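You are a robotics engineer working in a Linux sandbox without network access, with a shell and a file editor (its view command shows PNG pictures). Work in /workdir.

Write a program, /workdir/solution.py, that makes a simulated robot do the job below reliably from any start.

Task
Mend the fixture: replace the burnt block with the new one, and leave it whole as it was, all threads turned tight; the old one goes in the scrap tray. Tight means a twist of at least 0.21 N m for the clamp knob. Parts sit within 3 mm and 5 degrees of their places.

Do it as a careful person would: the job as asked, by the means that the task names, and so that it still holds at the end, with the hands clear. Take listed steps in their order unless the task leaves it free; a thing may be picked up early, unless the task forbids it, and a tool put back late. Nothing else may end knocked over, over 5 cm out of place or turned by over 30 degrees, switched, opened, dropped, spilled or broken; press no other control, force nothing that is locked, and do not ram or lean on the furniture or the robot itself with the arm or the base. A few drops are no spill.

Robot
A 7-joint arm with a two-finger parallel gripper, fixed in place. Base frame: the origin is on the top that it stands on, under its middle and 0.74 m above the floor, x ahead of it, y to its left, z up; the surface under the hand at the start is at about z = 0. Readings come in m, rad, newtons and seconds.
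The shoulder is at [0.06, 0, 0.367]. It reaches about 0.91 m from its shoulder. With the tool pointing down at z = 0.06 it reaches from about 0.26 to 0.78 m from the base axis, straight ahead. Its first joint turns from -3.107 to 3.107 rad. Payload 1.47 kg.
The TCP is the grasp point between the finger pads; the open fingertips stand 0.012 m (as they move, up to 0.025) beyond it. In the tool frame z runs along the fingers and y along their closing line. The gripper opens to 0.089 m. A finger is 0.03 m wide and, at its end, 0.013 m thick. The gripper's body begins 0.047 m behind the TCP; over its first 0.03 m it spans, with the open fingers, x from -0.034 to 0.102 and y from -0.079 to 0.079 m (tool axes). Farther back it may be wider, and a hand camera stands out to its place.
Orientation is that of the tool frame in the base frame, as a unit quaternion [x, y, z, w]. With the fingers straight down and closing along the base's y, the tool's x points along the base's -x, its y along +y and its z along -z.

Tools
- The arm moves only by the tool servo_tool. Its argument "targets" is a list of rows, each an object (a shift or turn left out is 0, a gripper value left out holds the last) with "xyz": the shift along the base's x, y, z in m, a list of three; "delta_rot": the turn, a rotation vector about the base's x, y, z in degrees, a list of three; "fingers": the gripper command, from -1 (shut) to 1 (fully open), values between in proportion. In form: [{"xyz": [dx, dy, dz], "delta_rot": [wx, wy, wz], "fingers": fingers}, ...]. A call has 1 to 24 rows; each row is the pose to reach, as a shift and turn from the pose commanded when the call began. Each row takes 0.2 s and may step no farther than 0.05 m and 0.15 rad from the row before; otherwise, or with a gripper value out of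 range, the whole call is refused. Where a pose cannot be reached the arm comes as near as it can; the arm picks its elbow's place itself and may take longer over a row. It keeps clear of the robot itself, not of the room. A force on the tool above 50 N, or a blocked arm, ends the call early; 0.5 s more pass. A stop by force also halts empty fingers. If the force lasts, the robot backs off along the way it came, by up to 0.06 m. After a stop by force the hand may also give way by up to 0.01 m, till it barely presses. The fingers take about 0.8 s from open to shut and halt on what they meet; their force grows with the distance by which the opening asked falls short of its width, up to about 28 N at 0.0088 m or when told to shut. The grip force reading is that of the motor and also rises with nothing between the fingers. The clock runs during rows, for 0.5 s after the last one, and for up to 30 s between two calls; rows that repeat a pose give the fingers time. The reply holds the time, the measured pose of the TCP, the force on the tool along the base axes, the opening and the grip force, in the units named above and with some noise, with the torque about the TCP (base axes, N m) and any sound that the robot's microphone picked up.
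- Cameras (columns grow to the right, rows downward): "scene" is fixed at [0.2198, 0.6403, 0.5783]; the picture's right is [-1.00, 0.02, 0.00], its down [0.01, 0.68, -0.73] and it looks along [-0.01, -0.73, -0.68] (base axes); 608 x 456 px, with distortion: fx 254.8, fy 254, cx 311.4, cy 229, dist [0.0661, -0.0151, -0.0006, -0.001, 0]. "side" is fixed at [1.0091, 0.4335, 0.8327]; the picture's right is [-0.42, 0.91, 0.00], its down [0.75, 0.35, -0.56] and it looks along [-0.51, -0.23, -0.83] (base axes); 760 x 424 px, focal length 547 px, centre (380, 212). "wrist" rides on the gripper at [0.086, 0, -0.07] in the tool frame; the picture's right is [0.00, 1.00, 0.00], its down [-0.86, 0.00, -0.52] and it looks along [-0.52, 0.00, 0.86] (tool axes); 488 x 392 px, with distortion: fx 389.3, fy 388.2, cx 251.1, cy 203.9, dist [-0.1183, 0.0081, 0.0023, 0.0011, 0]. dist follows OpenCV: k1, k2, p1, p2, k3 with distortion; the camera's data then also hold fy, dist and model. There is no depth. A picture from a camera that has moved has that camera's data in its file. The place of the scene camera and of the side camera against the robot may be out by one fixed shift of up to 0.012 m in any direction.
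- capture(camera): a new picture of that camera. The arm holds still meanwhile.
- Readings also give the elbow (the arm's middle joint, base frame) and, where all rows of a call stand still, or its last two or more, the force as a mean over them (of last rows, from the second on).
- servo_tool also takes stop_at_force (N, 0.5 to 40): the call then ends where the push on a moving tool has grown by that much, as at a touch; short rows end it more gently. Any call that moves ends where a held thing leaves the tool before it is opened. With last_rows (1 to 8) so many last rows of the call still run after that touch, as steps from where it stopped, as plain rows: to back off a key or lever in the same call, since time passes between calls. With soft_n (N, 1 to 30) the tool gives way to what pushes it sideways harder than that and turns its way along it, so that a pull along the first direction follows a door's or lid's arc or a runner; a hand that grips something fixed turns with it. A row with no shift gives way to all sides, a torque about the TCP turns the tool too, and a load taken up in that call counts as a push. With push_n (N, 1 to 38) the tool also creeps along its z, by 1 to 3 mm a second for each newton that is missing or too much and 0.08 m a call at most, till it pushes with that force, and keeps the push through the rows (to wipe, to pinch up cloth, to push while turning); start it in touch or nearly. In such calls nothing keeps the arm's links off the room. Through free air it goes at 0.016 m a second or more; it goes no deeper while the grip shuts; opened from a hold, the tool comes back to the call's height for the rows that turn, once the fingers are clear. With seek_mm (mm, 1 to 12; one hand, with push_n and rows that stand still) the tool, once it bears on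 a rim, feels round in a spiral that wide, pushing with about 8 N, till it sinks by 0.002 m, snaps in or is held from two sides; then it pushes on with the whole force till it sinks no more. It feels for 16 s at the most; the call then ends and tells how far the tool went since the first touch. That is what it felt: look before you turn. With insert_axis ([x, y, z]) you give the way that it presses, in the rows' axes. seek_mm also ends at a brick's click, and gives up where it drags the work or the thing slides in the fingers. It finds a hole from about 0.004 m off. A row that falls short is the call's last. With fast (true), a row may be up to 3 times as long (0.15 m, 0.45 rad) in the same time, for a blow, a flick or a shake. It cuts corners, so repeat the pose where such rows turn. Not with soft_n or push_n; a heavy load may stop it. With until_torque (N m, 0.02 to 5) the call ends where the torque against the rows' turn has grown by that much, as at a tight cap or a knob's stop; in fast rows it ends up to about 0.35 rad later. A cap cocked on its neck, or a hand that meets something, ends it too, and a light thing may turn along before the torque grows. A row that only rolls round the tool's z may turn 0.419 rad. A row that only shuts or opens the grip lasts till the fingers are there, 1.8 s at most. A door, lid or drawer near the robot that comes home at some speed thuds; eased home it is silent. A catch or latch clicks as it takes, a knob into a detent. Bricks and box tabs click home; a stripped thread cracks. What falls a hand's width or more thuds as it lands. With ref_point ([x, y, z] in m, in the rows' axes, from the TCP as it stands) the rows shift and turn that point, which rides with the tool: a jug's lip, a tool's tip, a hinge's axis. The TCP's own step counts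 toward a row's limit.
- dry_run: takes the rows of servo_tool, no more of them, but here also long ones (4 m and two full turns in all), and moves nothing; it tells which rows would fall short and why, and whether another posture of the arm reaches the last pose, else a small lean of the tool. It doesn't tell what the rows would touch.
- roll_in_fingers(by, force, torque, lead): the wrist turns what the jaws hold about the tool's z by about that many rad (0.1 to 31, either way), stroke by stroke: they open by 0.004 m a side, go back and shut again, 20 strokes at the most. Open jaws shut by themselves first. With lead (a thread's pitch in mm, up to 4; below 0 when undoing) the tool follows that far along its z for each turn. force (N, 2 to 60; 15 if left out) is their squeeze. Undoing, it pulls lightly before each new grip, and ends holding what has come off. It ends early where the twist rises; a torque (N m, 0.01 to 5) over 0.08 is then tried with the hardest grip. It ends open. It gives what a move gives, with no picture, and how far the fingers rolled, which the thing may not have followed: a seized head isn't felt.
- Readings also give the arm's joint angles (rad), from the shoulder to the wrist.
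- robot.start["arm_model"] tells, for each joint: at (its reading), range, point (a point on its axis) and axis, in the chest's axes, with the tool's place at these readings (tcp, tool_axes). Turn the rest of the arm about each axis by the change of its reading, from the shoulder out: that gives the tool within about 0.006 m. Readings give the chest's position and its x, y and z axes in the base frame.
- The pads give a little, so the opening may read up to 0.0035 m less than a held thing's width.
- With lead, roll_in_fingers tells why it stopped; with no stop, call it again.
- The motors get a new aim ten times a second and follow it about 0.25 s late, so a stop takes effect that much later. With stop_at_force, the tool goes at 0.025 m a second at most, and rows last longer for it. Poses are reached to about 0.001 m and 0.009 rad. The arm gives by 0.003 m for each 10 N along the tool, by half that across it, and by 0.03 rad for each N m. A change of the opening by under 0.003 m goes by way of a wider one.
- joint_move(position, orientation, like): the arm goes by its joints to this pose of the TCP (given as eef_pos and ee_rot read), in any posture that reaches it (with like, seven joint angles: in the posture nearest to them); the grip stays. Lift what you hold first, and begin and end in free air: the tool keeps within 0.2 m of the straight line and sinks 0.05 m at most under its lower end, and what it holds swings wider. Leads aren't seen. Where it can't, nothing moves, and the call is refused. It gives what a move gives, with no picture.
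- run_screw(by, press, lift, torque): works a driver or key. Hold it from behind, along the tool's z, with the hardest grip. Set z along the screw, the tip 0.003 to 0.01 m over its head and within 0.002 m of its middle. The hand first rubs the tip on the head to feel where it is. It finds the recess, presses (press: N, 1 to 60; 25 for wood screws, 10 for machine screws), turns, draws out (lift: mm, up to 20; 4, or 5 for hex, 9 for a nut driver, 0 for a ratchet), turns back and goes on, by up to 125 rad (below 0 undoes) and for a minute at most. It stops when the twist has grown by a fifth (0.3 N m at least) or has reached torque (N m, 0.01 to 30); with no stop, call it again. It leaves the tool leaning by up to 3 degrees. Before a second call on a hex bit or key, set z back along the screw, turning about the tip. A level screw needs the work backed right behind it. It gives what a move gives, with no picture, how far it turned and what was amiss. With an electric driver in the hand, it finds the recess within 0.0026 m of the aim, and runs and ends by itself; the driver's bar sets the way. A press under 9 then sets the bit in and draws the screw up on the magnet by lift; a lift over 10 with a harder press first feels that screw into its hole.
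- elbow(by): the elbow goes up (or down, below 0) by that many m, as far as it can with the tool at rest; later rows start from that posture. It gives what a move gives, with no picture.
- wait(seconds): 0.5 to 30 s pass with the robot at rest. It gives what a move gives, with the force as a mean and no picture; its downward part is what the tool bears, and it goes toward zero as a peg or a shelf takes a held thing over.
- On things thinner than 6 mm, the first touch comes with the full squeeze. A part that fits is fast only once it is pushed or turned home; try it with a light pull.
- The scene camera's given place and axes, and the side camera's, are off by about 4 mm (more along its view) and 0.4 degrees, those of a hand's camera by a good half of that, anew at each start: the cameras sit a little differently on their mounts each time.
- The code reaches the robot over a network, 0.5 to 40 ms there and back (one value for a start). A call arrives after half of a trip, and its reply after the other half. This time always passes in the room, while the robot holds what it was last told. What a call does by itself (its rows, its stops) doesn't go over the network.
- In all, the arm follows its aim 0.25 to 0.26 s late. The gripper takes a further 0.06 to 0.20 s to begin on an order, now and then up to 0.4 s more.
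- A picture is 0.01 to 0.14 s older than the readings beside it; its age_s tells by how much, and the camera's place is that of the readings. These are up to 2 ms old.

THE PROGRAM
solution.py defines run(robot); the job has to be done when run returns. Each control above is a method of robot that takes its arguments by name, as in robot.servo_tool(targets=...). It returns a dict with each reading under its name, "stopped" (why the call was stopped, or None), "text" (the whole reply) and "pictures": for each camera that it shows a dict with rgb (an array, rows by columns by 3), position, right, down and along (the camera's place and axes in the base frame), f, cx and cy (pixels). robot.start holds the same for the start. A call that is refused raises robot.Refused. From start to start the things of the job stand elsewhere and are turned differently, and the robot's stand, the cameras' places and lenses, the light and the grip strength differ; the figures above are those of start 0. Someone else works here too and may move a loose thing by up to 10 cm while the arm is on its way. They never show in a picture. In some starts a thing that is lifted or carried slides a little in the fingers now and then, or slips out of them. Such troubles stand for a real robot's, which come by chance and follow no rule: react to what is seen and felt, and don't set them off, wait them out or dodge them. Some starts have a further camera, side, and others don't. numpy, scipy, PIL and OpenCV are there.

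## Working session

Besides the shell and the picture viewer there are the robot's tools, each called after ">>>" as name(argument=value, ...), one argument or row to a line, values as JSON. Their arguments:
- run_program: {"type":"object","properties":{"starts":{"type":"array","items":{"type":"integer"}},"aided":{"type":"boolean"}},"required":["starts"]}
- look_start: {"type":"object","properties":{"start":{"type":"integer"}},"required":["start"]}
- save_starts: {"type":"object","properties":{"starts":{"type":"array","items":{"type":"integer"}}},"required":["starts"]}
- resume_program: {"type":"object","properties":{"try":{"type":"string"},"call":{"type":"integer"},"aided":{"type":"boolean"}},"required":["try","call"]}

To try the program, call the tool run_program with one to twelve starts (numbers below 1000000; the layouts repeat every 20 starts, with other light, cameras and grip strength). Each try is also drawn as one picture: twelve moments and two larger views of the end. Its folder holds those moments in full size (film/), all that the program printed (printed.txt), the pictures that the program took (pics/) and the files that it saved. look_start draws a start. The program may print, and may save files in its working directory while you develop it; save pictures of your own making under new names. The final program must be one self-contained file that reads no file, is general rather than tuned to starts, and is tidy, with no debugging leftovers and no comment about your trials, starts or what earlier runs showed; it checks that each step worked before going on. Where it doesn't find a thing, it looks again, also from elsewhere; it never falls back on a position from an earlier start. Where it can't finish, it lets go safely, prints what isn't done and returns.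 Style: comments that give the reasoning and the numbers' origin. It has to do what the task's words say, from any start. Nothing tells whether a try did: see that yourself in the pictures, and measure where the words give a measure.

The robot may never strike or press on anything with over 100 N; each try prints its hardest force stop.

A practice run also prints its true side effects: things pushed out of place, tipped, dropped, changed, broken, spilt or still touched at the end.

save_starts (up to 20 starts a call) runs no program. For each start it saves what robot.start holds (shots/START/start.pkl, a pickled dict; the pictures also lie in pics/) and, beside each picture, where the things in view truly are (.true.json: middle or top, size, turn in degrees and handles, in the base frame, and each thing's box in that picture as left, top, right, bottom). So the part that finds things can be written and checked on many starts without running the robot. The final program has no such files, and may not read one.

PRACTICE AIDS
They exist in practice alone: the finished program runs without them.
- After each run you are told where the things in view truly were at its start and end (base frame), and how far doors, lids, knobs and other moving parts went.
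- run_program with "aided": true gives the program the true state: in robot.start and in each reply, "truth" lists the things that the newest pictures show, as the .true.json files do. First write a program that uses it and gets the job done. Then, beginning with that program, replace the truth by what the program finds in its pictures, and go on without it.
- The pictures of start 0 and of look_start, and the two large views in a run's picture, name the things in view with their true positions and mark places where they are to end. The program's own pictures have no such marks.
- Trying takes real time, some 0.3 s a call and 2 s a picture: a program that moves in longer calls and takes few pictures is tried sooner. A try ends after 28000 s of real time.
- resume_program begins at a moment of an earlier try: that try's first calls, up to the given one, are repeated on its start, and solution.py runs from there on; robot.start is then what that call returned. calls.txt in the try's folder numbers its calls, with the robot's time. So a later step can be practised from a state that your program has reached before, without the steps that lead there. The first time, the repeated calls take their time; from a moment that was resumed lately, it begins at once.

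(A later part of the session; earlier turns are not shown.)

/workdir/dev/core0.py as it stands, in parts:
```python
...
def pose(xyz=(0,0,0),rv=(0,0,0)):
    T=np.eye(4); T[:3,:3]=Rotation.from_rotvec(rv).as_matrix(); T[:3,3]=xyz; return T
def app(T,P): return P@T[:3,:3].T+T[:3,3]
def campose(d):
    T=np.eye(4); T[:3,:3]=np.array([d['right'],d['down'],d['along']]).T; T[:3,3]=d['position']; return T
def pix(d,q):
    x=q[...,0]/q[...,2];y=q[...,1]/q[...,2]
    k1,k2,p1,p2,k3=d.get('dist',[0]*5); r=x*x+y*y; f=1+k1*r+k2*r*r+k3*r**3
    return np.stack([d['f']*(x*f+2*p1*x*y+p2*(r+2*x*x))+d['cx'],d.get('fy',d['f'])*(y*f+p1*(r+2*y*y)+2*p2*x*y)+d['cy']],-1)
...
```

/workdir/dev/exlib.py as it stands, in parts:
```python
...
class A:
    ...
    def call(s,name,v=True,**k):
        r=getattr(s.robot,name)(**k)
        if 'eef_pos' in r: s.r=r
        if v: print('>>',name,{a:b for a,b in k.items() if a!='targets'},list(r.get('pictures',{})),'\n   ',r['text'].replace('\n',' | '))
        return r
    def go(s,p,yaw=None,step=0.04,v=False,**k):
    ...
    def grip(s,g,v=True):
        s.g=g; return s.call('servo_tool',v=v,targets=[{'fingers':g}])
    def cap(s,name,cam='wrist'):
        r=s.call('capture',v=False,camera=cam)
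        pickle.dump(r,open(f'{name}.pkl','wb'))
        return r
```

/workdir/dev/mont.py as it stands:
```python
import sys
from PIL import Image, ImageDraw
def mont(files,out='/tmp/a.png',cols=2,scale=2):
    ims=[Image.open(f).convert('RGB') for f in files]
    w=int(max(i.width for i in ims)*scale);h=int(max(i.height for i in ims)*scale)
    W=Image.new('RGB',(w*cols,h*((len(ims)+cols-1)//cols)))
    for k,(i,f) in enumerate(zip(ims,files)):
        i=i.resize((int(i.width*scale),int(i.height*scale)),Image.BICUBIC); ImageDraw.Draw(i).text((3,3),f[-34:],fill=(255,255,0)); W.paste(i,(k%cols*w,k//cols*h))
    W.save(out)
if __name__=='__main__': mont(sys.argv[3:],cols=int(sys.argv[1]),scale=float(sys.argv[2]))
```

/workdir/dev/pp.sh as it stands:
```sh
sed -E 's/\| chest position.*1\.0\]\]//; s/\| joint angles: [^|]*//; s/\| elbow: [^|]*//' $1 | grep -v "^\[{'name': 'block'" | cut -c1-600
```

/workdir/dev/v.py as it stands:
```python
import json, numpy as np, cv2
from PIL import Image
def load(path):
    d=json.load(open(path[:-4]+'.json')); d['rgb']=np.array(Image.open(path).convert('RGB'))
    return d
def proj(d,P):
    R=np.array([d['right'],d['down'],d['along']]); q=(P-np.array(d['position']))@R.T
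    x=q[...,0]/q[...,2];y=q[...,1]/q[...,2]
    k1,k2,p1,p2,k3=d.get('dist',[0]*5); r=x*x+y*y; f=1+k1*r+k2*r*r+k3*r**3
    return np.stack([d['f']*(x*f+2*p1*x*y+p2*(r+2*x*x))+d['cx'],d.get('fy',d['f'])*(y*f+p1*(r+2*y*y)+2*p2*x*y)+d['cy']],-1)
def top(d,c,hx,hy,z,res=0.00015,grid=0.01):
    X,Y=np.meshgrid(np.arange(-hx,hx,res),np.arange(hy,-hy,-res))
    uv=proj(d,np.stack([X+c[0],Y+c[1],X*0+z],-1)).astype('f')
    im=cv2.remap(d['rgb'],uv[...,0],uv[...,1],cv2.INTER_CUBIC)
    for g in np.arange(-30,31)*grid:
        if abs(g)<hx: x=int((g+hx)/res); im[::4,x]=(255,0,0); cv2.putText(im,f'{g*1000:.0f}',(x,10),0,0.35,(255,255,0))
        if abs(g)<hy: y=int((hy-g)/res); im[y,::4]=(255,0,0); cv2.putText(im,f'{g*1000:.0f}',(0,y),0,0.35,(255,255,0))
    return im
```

View /tmp/a.png

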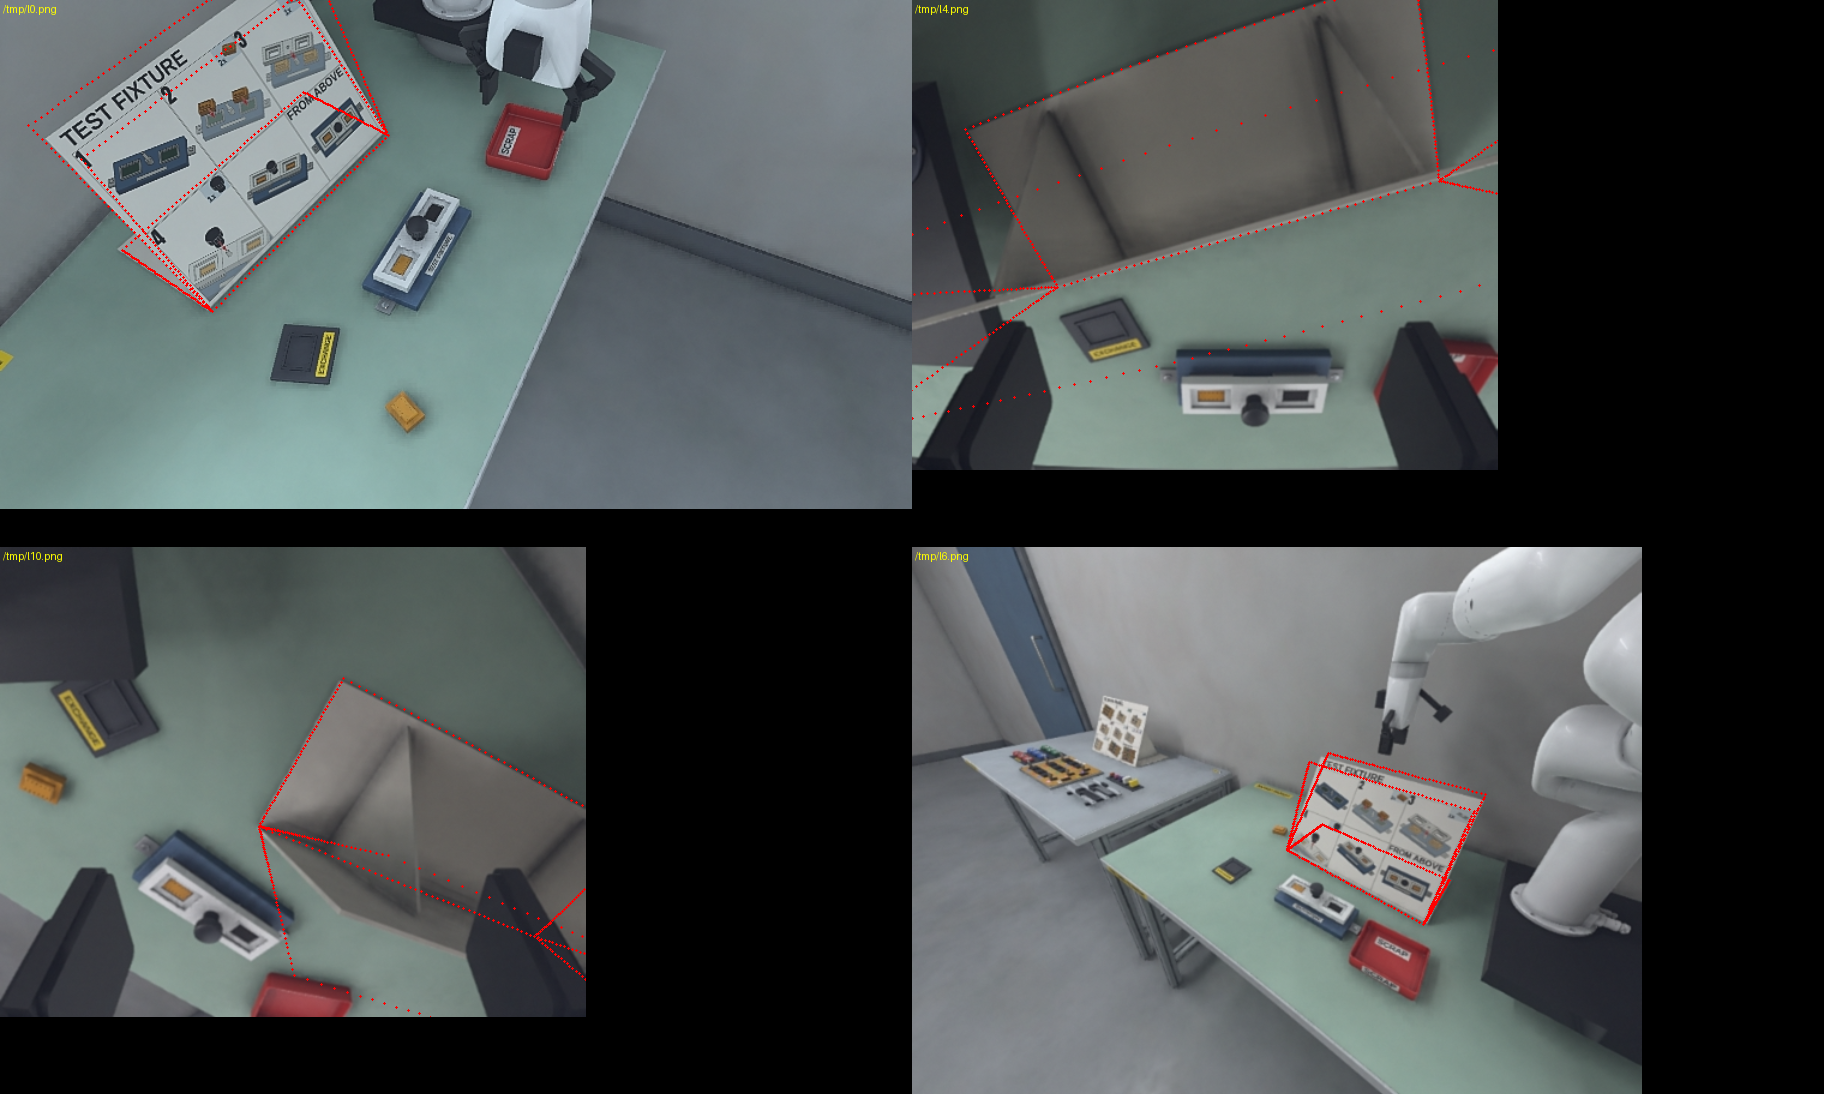

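>>> resume_program(
  try="runs/005_start0",
  call=147,
  aided=true,
)

```text
start 0: the program crashed; ended at 494 s after 3 calls; force stops 1, the hardest at 50 N; side effects: tn knob is still touched; picture: runs/006_start0/film.png
truly, at the start (base frame, m): block middle [0.572, 0.15, 0.026], turned -180.0 degrees; block middle [0.756, 0.249, 0.01], turned -113.0 degrees; guide plate middle [0.52, 0.15, 0.036], turned -180.0 degrees; clamp knob middle [0.52, 0.15, 0.057], turned -180.0 degrees; burnt block middle [0.468, 0.15, 0.026], turned -180.0 degrees; scrap top [0.251, 0.218, 0.004], turned -174.0 degrees; scrap tray middle [0.251, 0.218, 0.014], turned -174.0 degrees; exchange stand middle [0.738, 0.086, 0.005], turned -160.0 degrees
truly, at the end (base frame, m): block middle [0.572, 0.15, 0.026], turned 180.0 degrees; block middle [0.756, 0.249, 0.01], turned -113.0 degrees; guide plate middle [0.521, 0.149, 0.036], turned 180.0 degrees; clamp knob middle [0.52, 0.15, 0.057], turned 43.0 degrees; burnt block middle [0.468, 0.15, 0.026], turned 180.0 degrees; scrap top [0.251, 0.218, 0.004], turned -174.0 degrees; exchange stand middle [0.738, 0.086, 0.005], turned -160.0 degrees; fixture leaflet middle [0.517, -0.14, 0.133], turned 171.0 degrees; scrap tray middle [0.251, 0.218, 0.014], turned -174.0 degrees
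>> wait {'seconds': 0.5} [] 
    clock: 491.9 | eef_pos: [0.5204, 0.1503, 0.0693] | ee_rot: [-0.595, 0.804, -0.001, -0.005] | force: [-0.5, 0.0, -0.2] | mean force: [0.19, -0.01, 0.05] | wrist_torque: [0.04, 0.03, 0.0] | width: 0.0459 | grasp_force: 0.0 | joint angles: [0.74, 0.579, -0.398, 2.152, 0.45, 0.497, 1.866] | elbow: [0.2229, 0.1233, 0.5884] | chest position: [-0.0, -0.0001, 0.3671] | chest axes: [[1.0, 0.0, 0.0], [0.0, 1.0, 0.0], [0.0, 0.0, 1.0]] | stops so far: 4, the hardest at 70 N
>> servo_tool {} [] 
    clock: 493.5 | eef_pos: [0.5203, 0.1503, 0.0694] | ee_rot: [-0.595, 0.804, -0.001, -0.005] | force: [0.0, -0.1, 2.0] | mean force: [0.09, -0.22, 0.57] | wrist_torque: [0.09, 0.37, 0.16] | width: 0.0313 | grasp_force: 27.7 | joint angles: [0.74, 0.579, -0.398, 2.152, 0.45, 0.497, 1.866] | elbow: [0.2229, 0.1233, 0.5884] | joints allow a turn about the tool's z of: [1.571, -5.934] | chest position: [-0.0, -0.0001, 0.3671] | chest axes: [[1.0, 0.0, 0.0], [0.0, 1.0, 0.0], [0.0, 0.0, 1.0]] | stops so far: 4, the hardest at 70 N
Traceback (most recent call last):
  File "solution.py", line 41, in run
    print(k,round(a.R.as_euler('zyx',degrees=True)[0],1),r['wrist_torque'],r['mean force'],r['width'],tr(a,'x','clamp knob'),r['stopped'],[k for k in r if 'sound' in k or 'heard' in k])
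                                                                           ~^^^^^^^^^^^^^^
KeyError: 'mean force'
```

```bash
cd /workdir; sh dev/pp.sh $(ls -d runs/* | tail -1)/printed.txt | grep -v "^go\|^STOP" | sed -E 's/\| stops so far[^|]*//; s/\| joints allow[^|]*//' | head -34
```

```text
>> wait {'seconds': 0.5} [] 
    clock: 491.9 | eef_pos: [0.5204, 0.1503, 0.0693] | ee_rot: [-0.595, 0.804, -0.001, -0.005] | force: [-0.5, 0.0, -0.2] | mean force: [0.19, -0.01, 0.05] | wrist_torque: [0.04, 0.03, 0.0] | width: 0.0459 | grasp_force: 0.0 
>> servo_tool {} [] 
    clock: 493.5 | eef_pos: [0.5203, 0.1503, 0.0694] | ee_rot: [-0.595, 0.804, -0.001, -0.005] | force: [0.0, -0.1, 2.0] | mean force: [0.09, -0.22, 0.57] | wrist_torque: [0.09, 0.37, 0.16] | width: 0.0313 | grasp_force: 27.7 
Traceback (most recent call last):
  File "solution.py", line 41, in run
    print(k,round(a.R.as_euler('zyx',degrees=True)[0],1),r['wrist_torque'],r['mean force'],r['width'],tr(a,'x','clamp knob'),r['stopped'],[k for k in r if 'sound' in k or 'heard' in k])
                                                                           ~^^^^^^^^^^^^^^
KeyError: 'mean force'
```

```bash
cd /workdir; sed -i "s/r\['mean force'\]/r['force']/" solution.py
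```

```text
(no output)
```

>>> resume_program(
  try="runs/005_start0",
  call=147,
  aided=true,
)

```text
start 0: the program ran to its end; ended at 530 s after 59 calls; force stops 0; side effects: none; picture: runs/007_start0/film.png
truly, at the start (base frame, m): block middle [0.572, 0.15, 0.026], turned -180.0 degrees; block middle [0.756, 0.249, 0.01], turned -113.0 degrees; guide plate middle [0.52, 0.15, 0.036], turned -180.0 degrees; clamp knob middle [0.52, 0.15, 0.057], turned -180.0 degrees; burnt block middle [0.468, 0.15, 0.026], turned -180.0 degrees; scrap top [0.251, 0.218, 0.004], turned -174.0 degrees; scrap tray middle [0.251, 0.218, 0.014], turned -174.0 degrees; exchange stand middle [0.738, 0.086, 0.005], turned -160.0 degrees
truly, at the end (base frame, m): block middle [0.572, 0.15, 0.026], turned -180.0 degrees; block middle [0.756, 0.249, 0.01], turned -113.0 degrees; guide plate middle [0.521, 0.149, 0.036], turned -180.0 degrees; clamp knob middle [0.52, 0.15, 0.057], turned 47.0 degrees; burnt block middle [0.468, 0.15, 0.026], turned 180.0 degrees; scrap top [0.251, 0.218, 0.004], turned -174.0 degrees; fixture leaflet middle [0.517, -0.14, 0.133], turned 171.0 degrees; exchange stand middle [0.738, 0.086, 0.005], turned -160.0 degrees; scrap tray middle [0.251, 0.218, 0.014], turned -174.0 degrees
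 at 70 N | stopped in row 8: the torque grew by the amount asked; the commanded pose is now the measured one
[([0.52, 0.15, 0.057], 47.0, 0)]
>> wait {'seconds': 0.5} [] 
    clock: 518.9 | eef_pos: [0.5202, 0.1501, 0.0691] | ee_rot: [-0.624, 0.781, -0.003, -0.005] | force: [0.8, -0.7, 0.0] | mean force: [-0.35, -0.58, 0.66] | wrist_torque: [-0.04, -0.33, -0.14] | width: 0.0314 | grasp_force: 28.5 | joint angles: [0.73, 0.578, -0.386, 2.154, 0.429, 0.494, 1.808] | elbow: [0.2216, 0.1211, 0.5861] | chest position: [-0.0, -0.0001, 0.3671] | chest axes: [[1.0, 0.0, 0.0], [0.0, 1.0, 0.0], [0.0, 0.0, 1.0]] | stops so far: 4, the hardest at 70 N
>> servo_tool {} [] 
    clock: 520.4 | eef_pos: [0.5202, 0.1502, 0.0691] | ee_rot: [-0.625, 0.78, -0.003, -0.005] | force: [-1.2, 0.8, -0.3] | mean force: [0.42, -0.25, -0.21] | wrist_torque: [0.06, 0.01, 0.02] | width: 0.0578 | grasp_force: 0.1 | joint angles: [0.73, 0.578, -0.386, 2.154, 0.429, 0.492, 1.808] | elbow: [0.2216, 0.1211, 0.5861] | joints allow a turn about the tool's z of: [1.745, -5.934] | chest position: [-0.0, -0.0001, 0.3671] | chest axes: [[1.0, 0.0, 0.0], [0.0, 1.0, 0.0], [0.0, 0.0, 1.0]] | stops so far: 4, the hardest at 70 N
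go [0.52 0.15 0.2 ] err [-0.7 -0.5  0.9] [-0.09 -0.07 -0.07] [0.5, -0.2, 0.3] 0.0578 521.8
>> servo_tool {} [] 
    clock: 522.9 | eef_pos: [0.5193, 0.1494, 0.2009] | ee_rot: [-0.625, 0.781, -0.004, -0.005] | force: [-0.3, -0.8, 0.5] | mean force: [-0.03, -0.15, -0.01] | wrist_torque: [-0.01, 0.01, 0.0] | width: 0.089 | grasp_force: 0.0 | joint angles: [0.86, 0.26, -0.559, 2.152, 0.18, 0.784, 1.979] | elbow: [0.1587, 0.0695, 0.6406] | joints allow a turn about the tool's z of: [1.571, -5.236] | chest position: [-0.0, -0.0001, 0.3671] | chest axes: [[1.0, 0.0, 0.0], [0.0, 1.0, 0.0], [0.0, 0.0, 1.0]] | stops so far: 4, the hardest at 70 N
go [0.5  0.1  0.15] err [ 1.  -0.9 -1.6] [0.08 0.24 0.  ] [-0.8, -1.0, 1.0] 0.089 523.8
[0.74, 0.286, -0.511, 2.302, 0.251, 0.606, 1.607] [0.172, 0.0658, 0.636] [0.501  0.0991 0.1484] [0.707, -0.707, -0.002, 0.001]
go [0.5  0.1  0.15] err [-0.3  1.2  1.1] [ 0.11  0.11 -0.11] [-0.3, 0.0, -0.1] 0.089 526.8
[0.489, 0.248, -0.258, 2.311, 0.115, 0.595, 0.145] [0.1707, 0.0451, 0.6415] [0.4997 0.1012 0.1511] [1.0, -0.001, -0.001, -0.001]
go [0.5  0.1  0.15] err [-0.4 -0.3  0.1] [0.24 0.08 0.  ] [1.2, 0.4, -0.1] 0.089 529.8
[0.243, 0.241, -0.021, 2.314, 0.016, 0.588, -1.361] [0.1765, 0.0286, 0.6401] [0.4996 0.0997 0.1501] [0.707, 0.707, 0.001, -0.002]
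```

```bash
cd /workdir; sh dev/pp.sh $(ls -d runs/* | tail -1)/printed.txt | grep -v "^go\|^STOP" | sed -E 's/\| stops so far[^|]*//; s/\| joints allow[^|]*//' | tail -n +5| head -34
```

```text
-2 108.6 [-0.11, -0.45, 0.17] [-0.3, -0.9, -0.2] 0.0313 [([0.52, 0.15, 0.057], 43.0, 0)] None []
-2 110.2 [-0.04, 0.15, 0.35] [-2.4, 0.1, 1.5] 0.0313 [([0.52, 0.15, 0.057], 42.0, 0)] None []
-2 112.3 [-0.22, -0.37, 0.28] [-2.1, -2.3, 1.6] 0.0313 [([0.52, 0.15, 0.057], 40.0, 0)] None []
-2 114.3 [-0.21, -0.36, 0.27] [-3.2, -0.8, 0.6] 0.0313 [([0.52, 0.15, 0.057], 38.0, 0)] None []
-2 116.5 [-0.05, 0.09, 0.41] [-1.5, 0.5, 1.9] 0.0313 [([0.52, 0.15, 0.057], 36.0, 0)] None []
-2 118.2 [-0.06, 0.03, 0.45] [-2.1, 0.0, 1.8] 0.0313 [([0.52, 0.15, 0.057], 35.0, 0)] None []
-2 120.4 [0.27, 0.34, 0.13] [3.2, -0.6, 0.4] 0.0313 [([0.52, 0.15, 0.057], 33.0, 0)] None []
-2 122.2 [0.18, 0.35, 0.36] [0.4, -2.6, -0.5] 0.0313 [([0.52, 0.15, 0.057], 31.0, 0)] None []
-2 124.3 [-0.22, -0.25, 0.41] [-1.6, -1.3, 0.1] 0.0313 [([0.52, 0.15, 0.057], 30.0, 0)] None []
3 122.4 [-0.13, -0.29, -0.32] [3.7, -2.6, 0.2] 0.0313 [([0.52, 0.15, 0.057], 31.0, 0)] None []
3 119.5 [-0.02, 0.23, -0.14] [2.1, -2.6, -0.4] 0.0313 [([0.52, 0.15, 0.057], 34.0, 0)] None []
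3 116.5 [0.1, 0.32, -0.18] [1.1, -2.7, -1.2] 0.0313 [([0.52, 0.15, 0.057], 36.0, 0)] None []
3 113.3 [0.16, 0.27, -0.25] [4.0, -1.3, 0.2] 0.0313 [([0.52, 0.15, 0.057], 39.0, 0)] None []
3 110.1 [0.15, 0.38, -0.12] [2.4, -2.2, -0.7] 0.0313 [([0.52, 0.15, 0.057], 41.0, 0)] None []
3 107.1 [0.08, 0.36, 0.03] [3.0, 0.0, 0.6] 0.0313 [([0.52, 0.15, 0.057], 44.0, 0)] None []
3 104.0 [-0.11, -0.13, -0.11] [-1.7, 0.5, -0.3] 0.0314 [([0.52, 0.15, 0.057], 47.0, 0)] None []
3 101.3 [-0.1, -0.01, -0.17] [-2.9, 0.3, 1.9] 0.0314 [([0.52, 0.15, 0.057], 49.0, 0)] None []
3 98.0 [-0.08, -0.28, -0.13] [-3.6, 0.1, 1.9] 0.0314 [([0.52, 0.15, 0.057], 52.0, 0)] None []
3 95.2 [0.04, -0.13, -0.15] [1.6, -1.0, 0.2] 0.0314 [([0.52, 0.15, 0.057], 55.0, 0)] None []
3 91.9 [-0.13, -0.13, -0.09] [-0.1, -0.7, 1.4] 0.0314 [([0.52, 0.15, 0.057], 58.0, 0)] None []
3 89.0 [0.11, 0.04, -0.17] [1.9, -0.1, 0.4] 0.0314 [([0.52, 0.15, 0.057], 61.0, 0)] None []
>> servo_tool {'until_torque': 0.3} [] 
    clock: 517.8 | eef_pos: [0.5203, 0.1501, 0.0692] | ee_rot: [-0.624, 0.782, -0.003, -0.005] | force: [-3.1, -0.4, 1.0] | wrist_torque: [-0.13, -0.36, -0.06] | width: 0.0314 | grasp_force: 28.0 | stopped in row 8: the torque grew by the amount asked; the commanded pose is now the measured one
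[([0.52, 0.15, 0.057], 47.0, 0)]
>> wait {'seconds': 0.5} [] 
    clock: 518.9 | eef_pos: [0.5202, 0.1501, 0.0691] | ee_rot: [-0.624, 0.781, -0.003, -0.005] | force: [0.8, -0.7, 0.0] | mean force: [-0.35, -0.58, 0.66] | wrist_torque: [-0.04, -0.33, -0.14] | width: 0.0314 | grasp_force: 28.5 
>> servo_tool {} [] 
    clock: 520.4 | eef_pos: [0.5202, 0.1502, 0.0691] | ee_rot: [-0.625, 0.78, -0.003, -0.005] | force: [-1.2, 0.8, -0.3] | mean force: [0.42, -0.25, -0.21] | wrist_torque: [0.06, 0.01, 0.02] | width: 0.0578 | grasp_force: 0.1 
>> servo_tool {} [] 
    clock: 522.9 | eef_pos: [0.5193, 0.1494, 0.2009] | ee_rot: [-0.625, 0.781, -0.004, -0.005] | force: [-0.3, -0.8, 0.5] | mean force: [-0.03, -0.15, -0.01] | wrist_torque: [-0.01, 0.01, 0.0] | width: 0.089 | grasp_force: 0.0 
[0.74, 0.286, -0.511, 2.302, 0.251, 0.606, 1.607] [0.172, 0.0658, 0.636] [0.501  0.0991 0.1484] [0.707, -0.707, -0.002, 0.001]
[0.489, 0.248, -0.258, 2.311, 0.115, 0.595, 0.145] [0.1707, 0.0451, 0.6415] [0.4997 0.1012 0.1511] [1.0, -0.001, -0.001, -0.001]
[0.243, 0.241, -0.021, 2.314, 0.016, 0.588, -1.361] [0.1765, 0.0286, 0.6401] [0.4996 0.0997 0.1501] [0.707, 0.707, 0.001, -0.002]
```

```bash
cd /workdir; cat dev/exlib.py > solution.py; cat >> solution.py <<'EOF'
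def tr(a,n,*names):
    return [(t['yaw']) for t in a.cap(n)['truth'] if t['name'] in names]
def run(robot):
    a=A(robot)
    a.call('wait',seconds=0.5)
    a.grip(-1)
    for i in range(4): a.call('servo_tool',v=False,targets=[{'delta_rot':[0,0,3*k]} for k in range(1,7)])
    print('Y',tr(a,'x','clamp knob'))
    for j in range(13):
        T=[]
        for k in range(8):
            r=a.call('servo_tool',v=False,targets=[{'delta_rot':[0,0,-1.25]}]); T.append(r['wrist_torque'][2])
            if r['stopped'] or 'crack' in r['text']: print(r['text'])
        print('Y',tr(a,'x','clamp knob'),T,round(np.mean(T),3))
        if np.mean(T)>0.5: break
    T=[a.call('wait',v=False,seconds=0.5)['wrist_torque'][2] for k in range(8)]; print('Y rest',T)
    a.grip(0.3)
    a.go([0.52,0.15,0.2]); a.grip(1)
EOF
cd dev; cat > arm.py <<'EOF'
from core0 import *
import pickle
am=pickle.load(open('../shots/0/start.pkl','rb'))['arm_model']
ims=[]
for n,yaw,p in((180,180,[0.4997,0.1012,0.1511]),(270,270,[0.4996,0.0997,0.1501])):
  for c in 'st':
    d=list(pickle.load(open(f'../runs/007_start0/{c}{n}.pkl','rb'))['pictures'].values())[0]
    T=np.linalg.inv(campose(d))@pose(p,(0,0,np.radians(yaw)))@pose(rv=(0,np.pi,0))
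    u0=pix(d,app(T,np.array([0,0,-.12]))); S=3 if c=='s' else 2; h=300//S; o=(u0-h).astype(int)
    im=np.array(Image.fromarray(d['rgb']).crop((o[0],o[1],o[0]+2*h,o[1]+2*h)).resize((600,600),Image.BICUBIC))
    for x in np.arange(-.1,.121,.02):
        for z in np.arange(-.26,.03,.02):
            u=(pix(d,app(T,np.array([x,0,z])))-o)*S; cv2.circle(im,(int(u[0]),int(u[1])),2,(255,0,0) if abs(x)>1e-3 and abs(z)>1e-3 else (255,255,0),-1)
    ims.append(im)
Image.fromarray(np.hstack([ims[0],ims[3]])).save('/tmp/a.png')
EOF
python3 arm.py
```

```text
(no output)
```

>>> resume_program(
  try="runs/005_start0",
  call=147,
  aided=true,
)

```text
start 0: the program ran to its end; ended at 585 s after 126 calls; force stops 0; side effects: none; picture: runs/008_start0/film.png
truly, at the start (base frame, m): block middle [0.572, 0.15, 0.026], turned -180.0 degrees; block middle [0.756, 0.249, 0.01], turned -113.0 degrees; guide plate middle [0.52, 0.15, 0.036], turned -180.0 degrees; clamp knob middle [0.52, 0.15, 0.057], turned -180.0 degrees; burnt block middle [0.468, 0.15, 0.026], turned -180.0 degrees; scrap top [0.251, 0.218, 0.004], turned -174.0 degrees; scrap tray middle [0.251, 0.218, 0.014], turned -174.0 degrees; exchange stand middle [0.738, 0.086, 0.005], turned -160.0 degrees
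truly, at the end (base frame, m): block middle [0.572, 0.15, 0.026], turned 180.0 degrees; block middle [0.756, 0.249, 0.01], turned -113.0 degrees; guide plate middle [0.521, 0.15, 0.036], turned 179.0 degrees; clamp knob middle [0.52, 0.15, 0.057], turned 21.0 degrees; burnt block middle [0.468, 0.15, 0.026], turned 180.0 degrees; scrap top [0.251, 0.218, 0.004], turned -174.0 degrees; exchange stand middle [0.738, 0.086, 0.005], turned -160.0 degrees; fixture leaflet middle [0.517, -0.14, 0.133], turned 171.0 degrees; scrap tray middle [0.251, 0.218, 0.014], turned -174.0 degrees
: [-0.595, 0.804, -0.001, -0.005] | force: [0.0, -0.1, 2.0] | mean force: [0.09, -0.22, 0.57] | wrist_torque: [0.09, 0.37, 0.16] | width: 0.0313 | grasp_force: 27.7 | joint angles: [0.74, 0.579, -0.398, 2.152, 0.45, 0.497, 1.866] | elbow: [0.2229, 0.1233, 0.5884] | joints allow a turn about the tool's z of: [1.571, -5.934] | chest position: [-0.0, -0.0001, 0.3671] | chest axes: [[1.0, 0.0, 0.0], [0.0, 1.0, 0.0], [0.0, 0.0, 1.0]] | stops so far: 4, the hardest at 70 N
Y [116.0]
Y [106.0] [0.05, 0.05, 0.07, 0.06, 0.05, 0.06, 0.07, 0.09] 0.062
Y [96.0] [0.07, 0.06, 0.08, 0.07, 0.12, 0.03, 0.04, 0.08] 0.069
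Y [86.0] [0.07, 0.06, 0.07, 0.08, 0.06, 0.13, 0.09, 0.09] 0.081
Y [76.0] [0.11, 0.15, 0.09, 0.1, 0.1, 0.16, 0.12, 0.15] 0.122
Y [66.0] [0.11, 0.16, 0.11, 0.13, 0.18, 0.14, 0.15, 0.17] 0.144
Y [56.0] [0.2, 0.16, 0.2, 0.18, 0.22, 0.18, 0.12, 0.18] 0.18
Y [47.0] [0.17, 0.2, 0.17, 0.16, 0.27, 0.29, 0.17, 0.08] 0.189
Y [38.0] [0.33, 0.25, 0.18, 0.11, 0.33, 0.26, 0.26, 0.14] 0.233
Y [30.0] [0.29, 0.33, 0.26, 0.4, 0.26, 0.31, 0.37, 0.29] 0.314
Y [26.0] [0.36, 0.51, 0.46, 0.43, 0.37, 0.4, 0.39, 0.41] 0.416
Y [25.0] [0.38, 0.42, 0.46, 0.37, 0.34, 0.43, 0.47, 0.49] 0.42
Y [21.0] [0.58, 0.63, 0.52, 0.44, 0.61, 0.63, 0.68, 0.57] 0.582
Y rest [0.48, 0.44, 0.37, 0.33, -0.09, -0.02, 0.1, 0.26]
>> servo_tool {} [] 
    clock: 582.8 | eef_pos: [0.5203, 0.1502, 0.0695] | ee_rot: [-0.218, 0.976, -0.001, -0.004] | force: [-0.2, -0.8, 0.0] | mean force: [0.39, -0.1, 0.24] | wrist_torque: [-0.01, 0.0, 0.02] | width: 0.058 | grasp_force: 0.0 | joint angles: [0.89, 0.628, -0.546, 2.135, 0.627, 0.55, 2.578] | elbow: [0.2145, 0.1453, 0.5787] | joints allow a turn about the tool's z of: [0.698, -6.283] | chest position: [-0.0, -0.0001, 0.3671] | chest axes: [[1.0, 0.0, 0.0], [0.0, 1.0, 0.0], [0.0, 0.0, 1.0]] | stops so far: 4, the hardest at 70 N
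go [0.52 0.15 0.2 ] err [-0.9 -0.4 -1.3] [ 0.02 -0.11  0.  ] [-0.1, 0.5, -0.1] 0.058 584.1
>> servo_tool {} [] 
    clock: 585.5 | eef_pos: [0.5195, 0.1498, 0.1989] | ee_rot: [-0.218, 0.976, -0.001, -0.003] | force: [-0.8, 0.3, 0.1] | mean force: [-0.02, -0.1, 0.07] | wrist_torque: [-0.02, -0.02, -0.01] | width: 0.0886 | grasp_force: 0.1 | joint angles: [1.082, 0.318, -0.794, 2.147, 0.316, 0.801, 2.789] | elbow: [0.1507, 0.0952, 0.6342] | joints allow a turn about the tool's z of: [0.698, -6.109] | chest position: [-0.0, -0.0001, 0.3671] | chest axes: [[1.0, 0.0, 0.0], [0.0, 1.0, 0.0], [0.0, 0.0, 1.0]] | stops so far: 4, the hardest at 70 N
```

View /tmp/a.png

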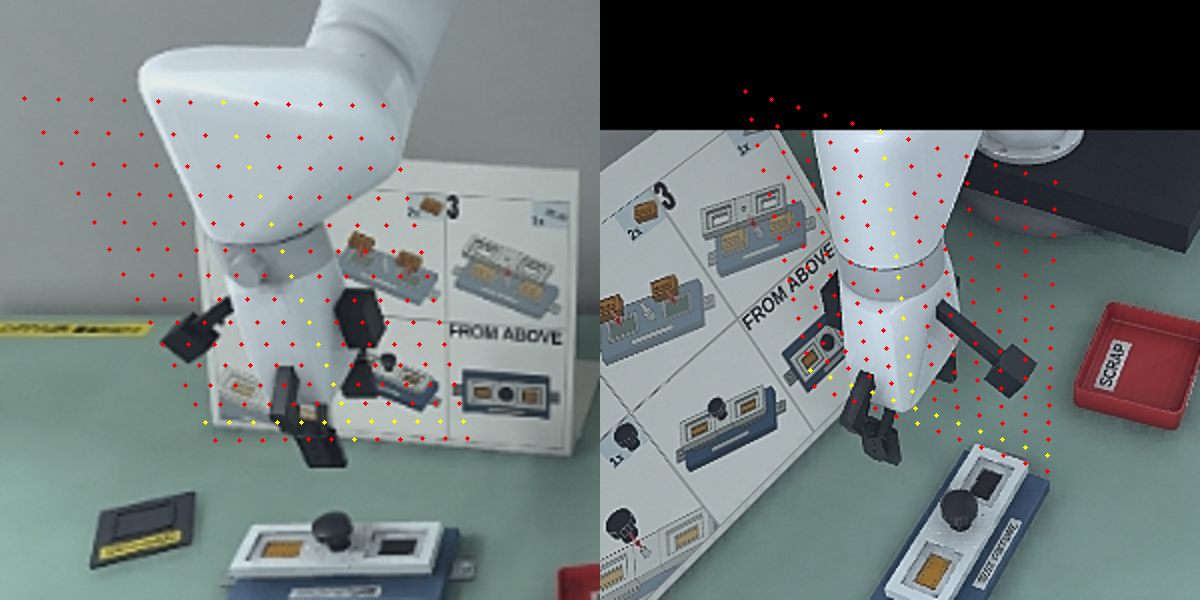

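>>> save_starts(
  starts=[20,21,22,23,24,25,26,27,28,29,30,31,32,33,34,35,36,37,38,39],
)

```text
shots/20: start.pkl, pics/000_scene.true.json, pics/000_wrist.true.json, pics/000_side.true.json
shots/21: start.pkl, pics/000_scene.true.json, pics/000_wrist.true.json, pics/000_side.true.json
start 22: the simulator could not run this start; take another
shots/23: start.pkl, pics/000_scene.true.json, pics/000_wrist.true.json, pics/000_side.true.json
shots/24: start.pkl, pics/000_scene.true.json, pics/000_wrist.true.json, pics/000_side.true.json
shots/25: start.pkl, pics/000_scene.true.json, pics/000_wrist.true.json, pics/000_side.true.json
shots/26: start.pkl, pics/000_scene.true.json, pics/000_wrist.true.json, pics/000_side.true.json
shots/27: start.pkl, pics/000_scene.true.json, pics/000_wrist.true.json, pics/000_side.true.json
shots/28: start.pkl, pics/000_scene.true.json, pics/000_wrist.true.json, pics/000_side.true.json
shots/29: start.pkl, pics/000_scene.true.json, pics/000_wrist.true.json, pics/000_side.true.json
shots/30: start.pkl, pics/000_scene.true.json, pics/000_wrist.true.json, pics/000_side.true.json
shots/31: start.pkl, pics/000_scene.true.json, pics/000_wrist.true.json, pics/000_side.true.json
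shots/32: start.pkl, pics/000_scene.true.json, pics/000_wrist.true.json, pics/000_side.true.json
shots/33: start.pkl, pics/000_scene.true.json, pics/000_wrist.true.json, pics/000_side.true.json
shots/34: start.pkl, pics/000_scene.true.json, pics/000_wrist.true.json, pics/000_side.true.json
shots/35: start.pkl, pics/000_scene.true.json, pics/000_wrist.true.json, pics/000_side.true.json
shots/36: start.pkl, pics/000_scene.true.json, pics/000_wrist.true.json, pics/000_side.true.json
shots/37: start.pkl, pics/000_scene.true.json, pics/000_wrist.true.json, pics/000_side.true.json
shots/38: start.pkl, pics/000_scene.true.json, pics/000_wrist.true.json, pics/000_side.true.json
shots/39: start.pkl, pics/000_scene.true.json, pics/000_wrist.true.json, pics/000_side.true.json
```

```bash
cd /workdir/dev; cat > col.py <<'EOF'
from core0 import *
import pickle,json,os
def things(i):
    th={}
    for c in('scene','wrist','side'):
        f=f'../shots/{i}/pics/000_{c}.true.json'
        if os.path.exists(f):
            for t in json.load(open(f))['things']: th[(t['name'],tuple(t.get('centre',t.get('top'))))]=t
    return list(th.values())
if __name__=='__main__':
  S={}
  for i in range(40):
    s=pickle.load(open(f'../shots/{i}/start.pkl','rb')); th=things(i)
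    pl=[t for t in th if t['name']=='guide plate'][0]; F=pose(pl['centre'][:2]+[0],(0,0,np.radians(pl['yaw'])))
    if i>=20: print(i,list(s['pictures']),pl['centre'],[(t['centre'],t['tilt']) for t in th if t['name']=='block' and t['centre'][2]<.02],s['eef_pos'])
    for c,d in s['pictures'].items():
        C=np.linalg.inv(campose(d))
        def col(P):
            q=app(C,np.array(P,float).reshape(-1,3)); u=pix(d,q).round().astype(int); H,W=d['rgb'].shape[:2]
            ok=(q[:,2]>.1)&(u[:,0]>0)&(u[:,0]<W)&(u[:,1]>0)&(u[:,1]<(H if c!='wrist' else 265))&(np.hypot(q[:,0],q[:,1])<1.5*q[:,2])
            return d['rgb'][u[ok,1],u[ok,0]].astype(float)
        def add(n,v):
            if len(v): S.setdefault(n,[]).append(np.median(v,0))
        add('mat',col(app(F,np.array([[x,y,0] for x in np.linspace(-.2,.2,9) for y in(-.1,-.08,.09)]))))
        add('floor',col(app(F,np.array([[x,y,0] for x in np.linspace(-.2,.2,9) for y in(-.4,-.45)]))))
        v=col(app(F,np.array([[x,y,.016] for x in np.linspace(-.09,.09,19) for y in np.linspace(-.045,.045,19)])))
        if len(v)>300:
            add('blue',v[np.argsort(v[:,2]/(v[:,1]+5))[-50:]]); add('white',v[np.argsort(v.min(1))[-50:]]); add('black',v[np.argsort(v.max(1))[:15]])
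        for t in th:
            if t['name']=='scrap':
                v=col([np.array(t['top'])+[x,y,0] for x in(-.03,0,.03) for y in(-.03,0,.03)])
                if len(v)==9:add('red',v)
            if t['name']=='block' and t['centre'][2]<.02: add('orange',col([np.array(t['centre'])+[x,y,0] for x in(-.005,0,.005) for y in(-.005,0,.005)]))
  import matplotlib
EOF
sed -i 's/  import matplotlib//' col.py; cat >> col.py <<'EOF'
  for n,v in S.items():
    v=np.array(v)+1; f=np.c_[np.log(v[:,1]/v[:,0]),np.log(v[:,1]/v[:,2]),v.max(1)]
    print(n,len(v),'G/R',np.percentile(f[:,0],[0,3,50,97,100]).round(2),'G/B',np.percentile(f[:,1],[0,3,50,97,100]).round(2),'V',np.percentile(f[:,2],[0,3,50,97,100]).round())
EOF
python3 col.py
```

```text
20 ['scene', 'wrist', 'side'] [0.52, 0.15, 0.036] [([0.756, 0.249, 0.01], 0)] [0.4305, 0.0947, 0.3403]
21 ['scene', 'wrist', 'side'] [0.25, 0.48, 0.036] [([0.278, 0.274, 0.013], 8)] [-0.0589, 0.3556, 0.3666]Traceback (most recent call last):
  File "/workdir/dev/col.py", line 13, in <module>
    s=pickle.load(open(f'../shots/{i}/start.pkl','rb')); th=things(i)
                  ~~~~^^^^^^^^^^^^^^^^^^^^^^^^^^^^^^^^
FileNotFoundError: [Errno 2] No such file or directory: '../shots/22/start.pkl'
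```

```bash
cd /workdir/dev; sed -i 's/for i in range(40):/for i in [k for k in range(40) if k!=22]:/' col.py; python3 col.py | tail -9; cat > st.py <<'EOF'
from core0 import *
ims=[]
for s,c in((8,'side'),(2,'side'),(10,'side'),(5,'scene')):
    d=load(f'../shots/{s}/pics/000_{c}.png')
    T=np.linalg.inv(campose(d)); im=cv2.resize(d['rgb'],None,fx=2,fy=2)
    for z in(.1,.07):
        Q=np.array([[-.15,-.13,z],[.15,-.13,z],[.15,.13,z],[-.15,.13,z]])
        for i in range(4):
            q=app(T,np.linspace(Q[i],Q[i-1],30))
            for u in pix(d,q[q[:,2]>.05]): cv2.circle(im,(int(u[0]*2),int(u[1]*2)),1,(255,0,0),-1)
    u=pix(d,app(T,np.array([0,0,.1])))*2
    Image.fromarray(im).crop((u[0]-230,u[1]-170,u[0]+230,u[1]+200)).save(f'/tmp/l{s}.png'); ims.append(f'/tmp/l{s}.png')
from mont import mont; mont(ims,scale=1)
EOF
python3 st.py
```

```text
38 ['scene', 'wrist', 'side'] [0.52, 0.25, 0.036] [([0.483, 0.143, 0.01], 0)] [0.2138, 0.4416, 0.3299]
39 ['scene', 'wrist', 'side'] [0.43, 0.1, 0.036] [([0.197, 0.269, 0.01], 0)] [0.334, 0.4072, 0.3502]
mat 112 G/R [0.05 0.09 0.14 0.21 0.25] G/B [-0.08  0.02  0.07  0.11  0.15] V [ 78. 107. 140. 166. 172.]
floor 82 G/R [-0.05 -0.03  0.03  0.09  0.12] G/B [-0.13 -0.09 -0.03  0.02  0.04] V [ 59.  64. 108. 146. 152.]
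blue 86 G/R [0.1  0.14 0.19 0.26 0.31] G/B [-0.29 -0.27 -0.22 -0.16 -0.15] V [ 54.  69.  90. 115. 119.]
white 86 G/R [-0.06 -0.03  0.01  0.07  0.09] G/B [-0.07 -0.05 -0.    0.04  0.04] V [111. 149. 183. 228. 256.]
black 86 G/R [-0.06 -0.05  0.02  0.23  0.34] G/B [-0.34 -0.25 -0.11 -0.03 -0.02] V [27. 36. 49. 59. 62.]
orange 92 G/R [-0.41 -0.4  -0.33 -0.18 -0.15] G/B [0.15 0.28 0.61 0.8  0.84] V [ 63.  85. 144. 204. 220.]
red 82 G/R [-1.17 -1.14 -0.91 -0.57 -0.33] G/B [-0.18 -0.13 -0.06 -0.02  0.02] V [ 74.  96. 130. 162. 172.]
```

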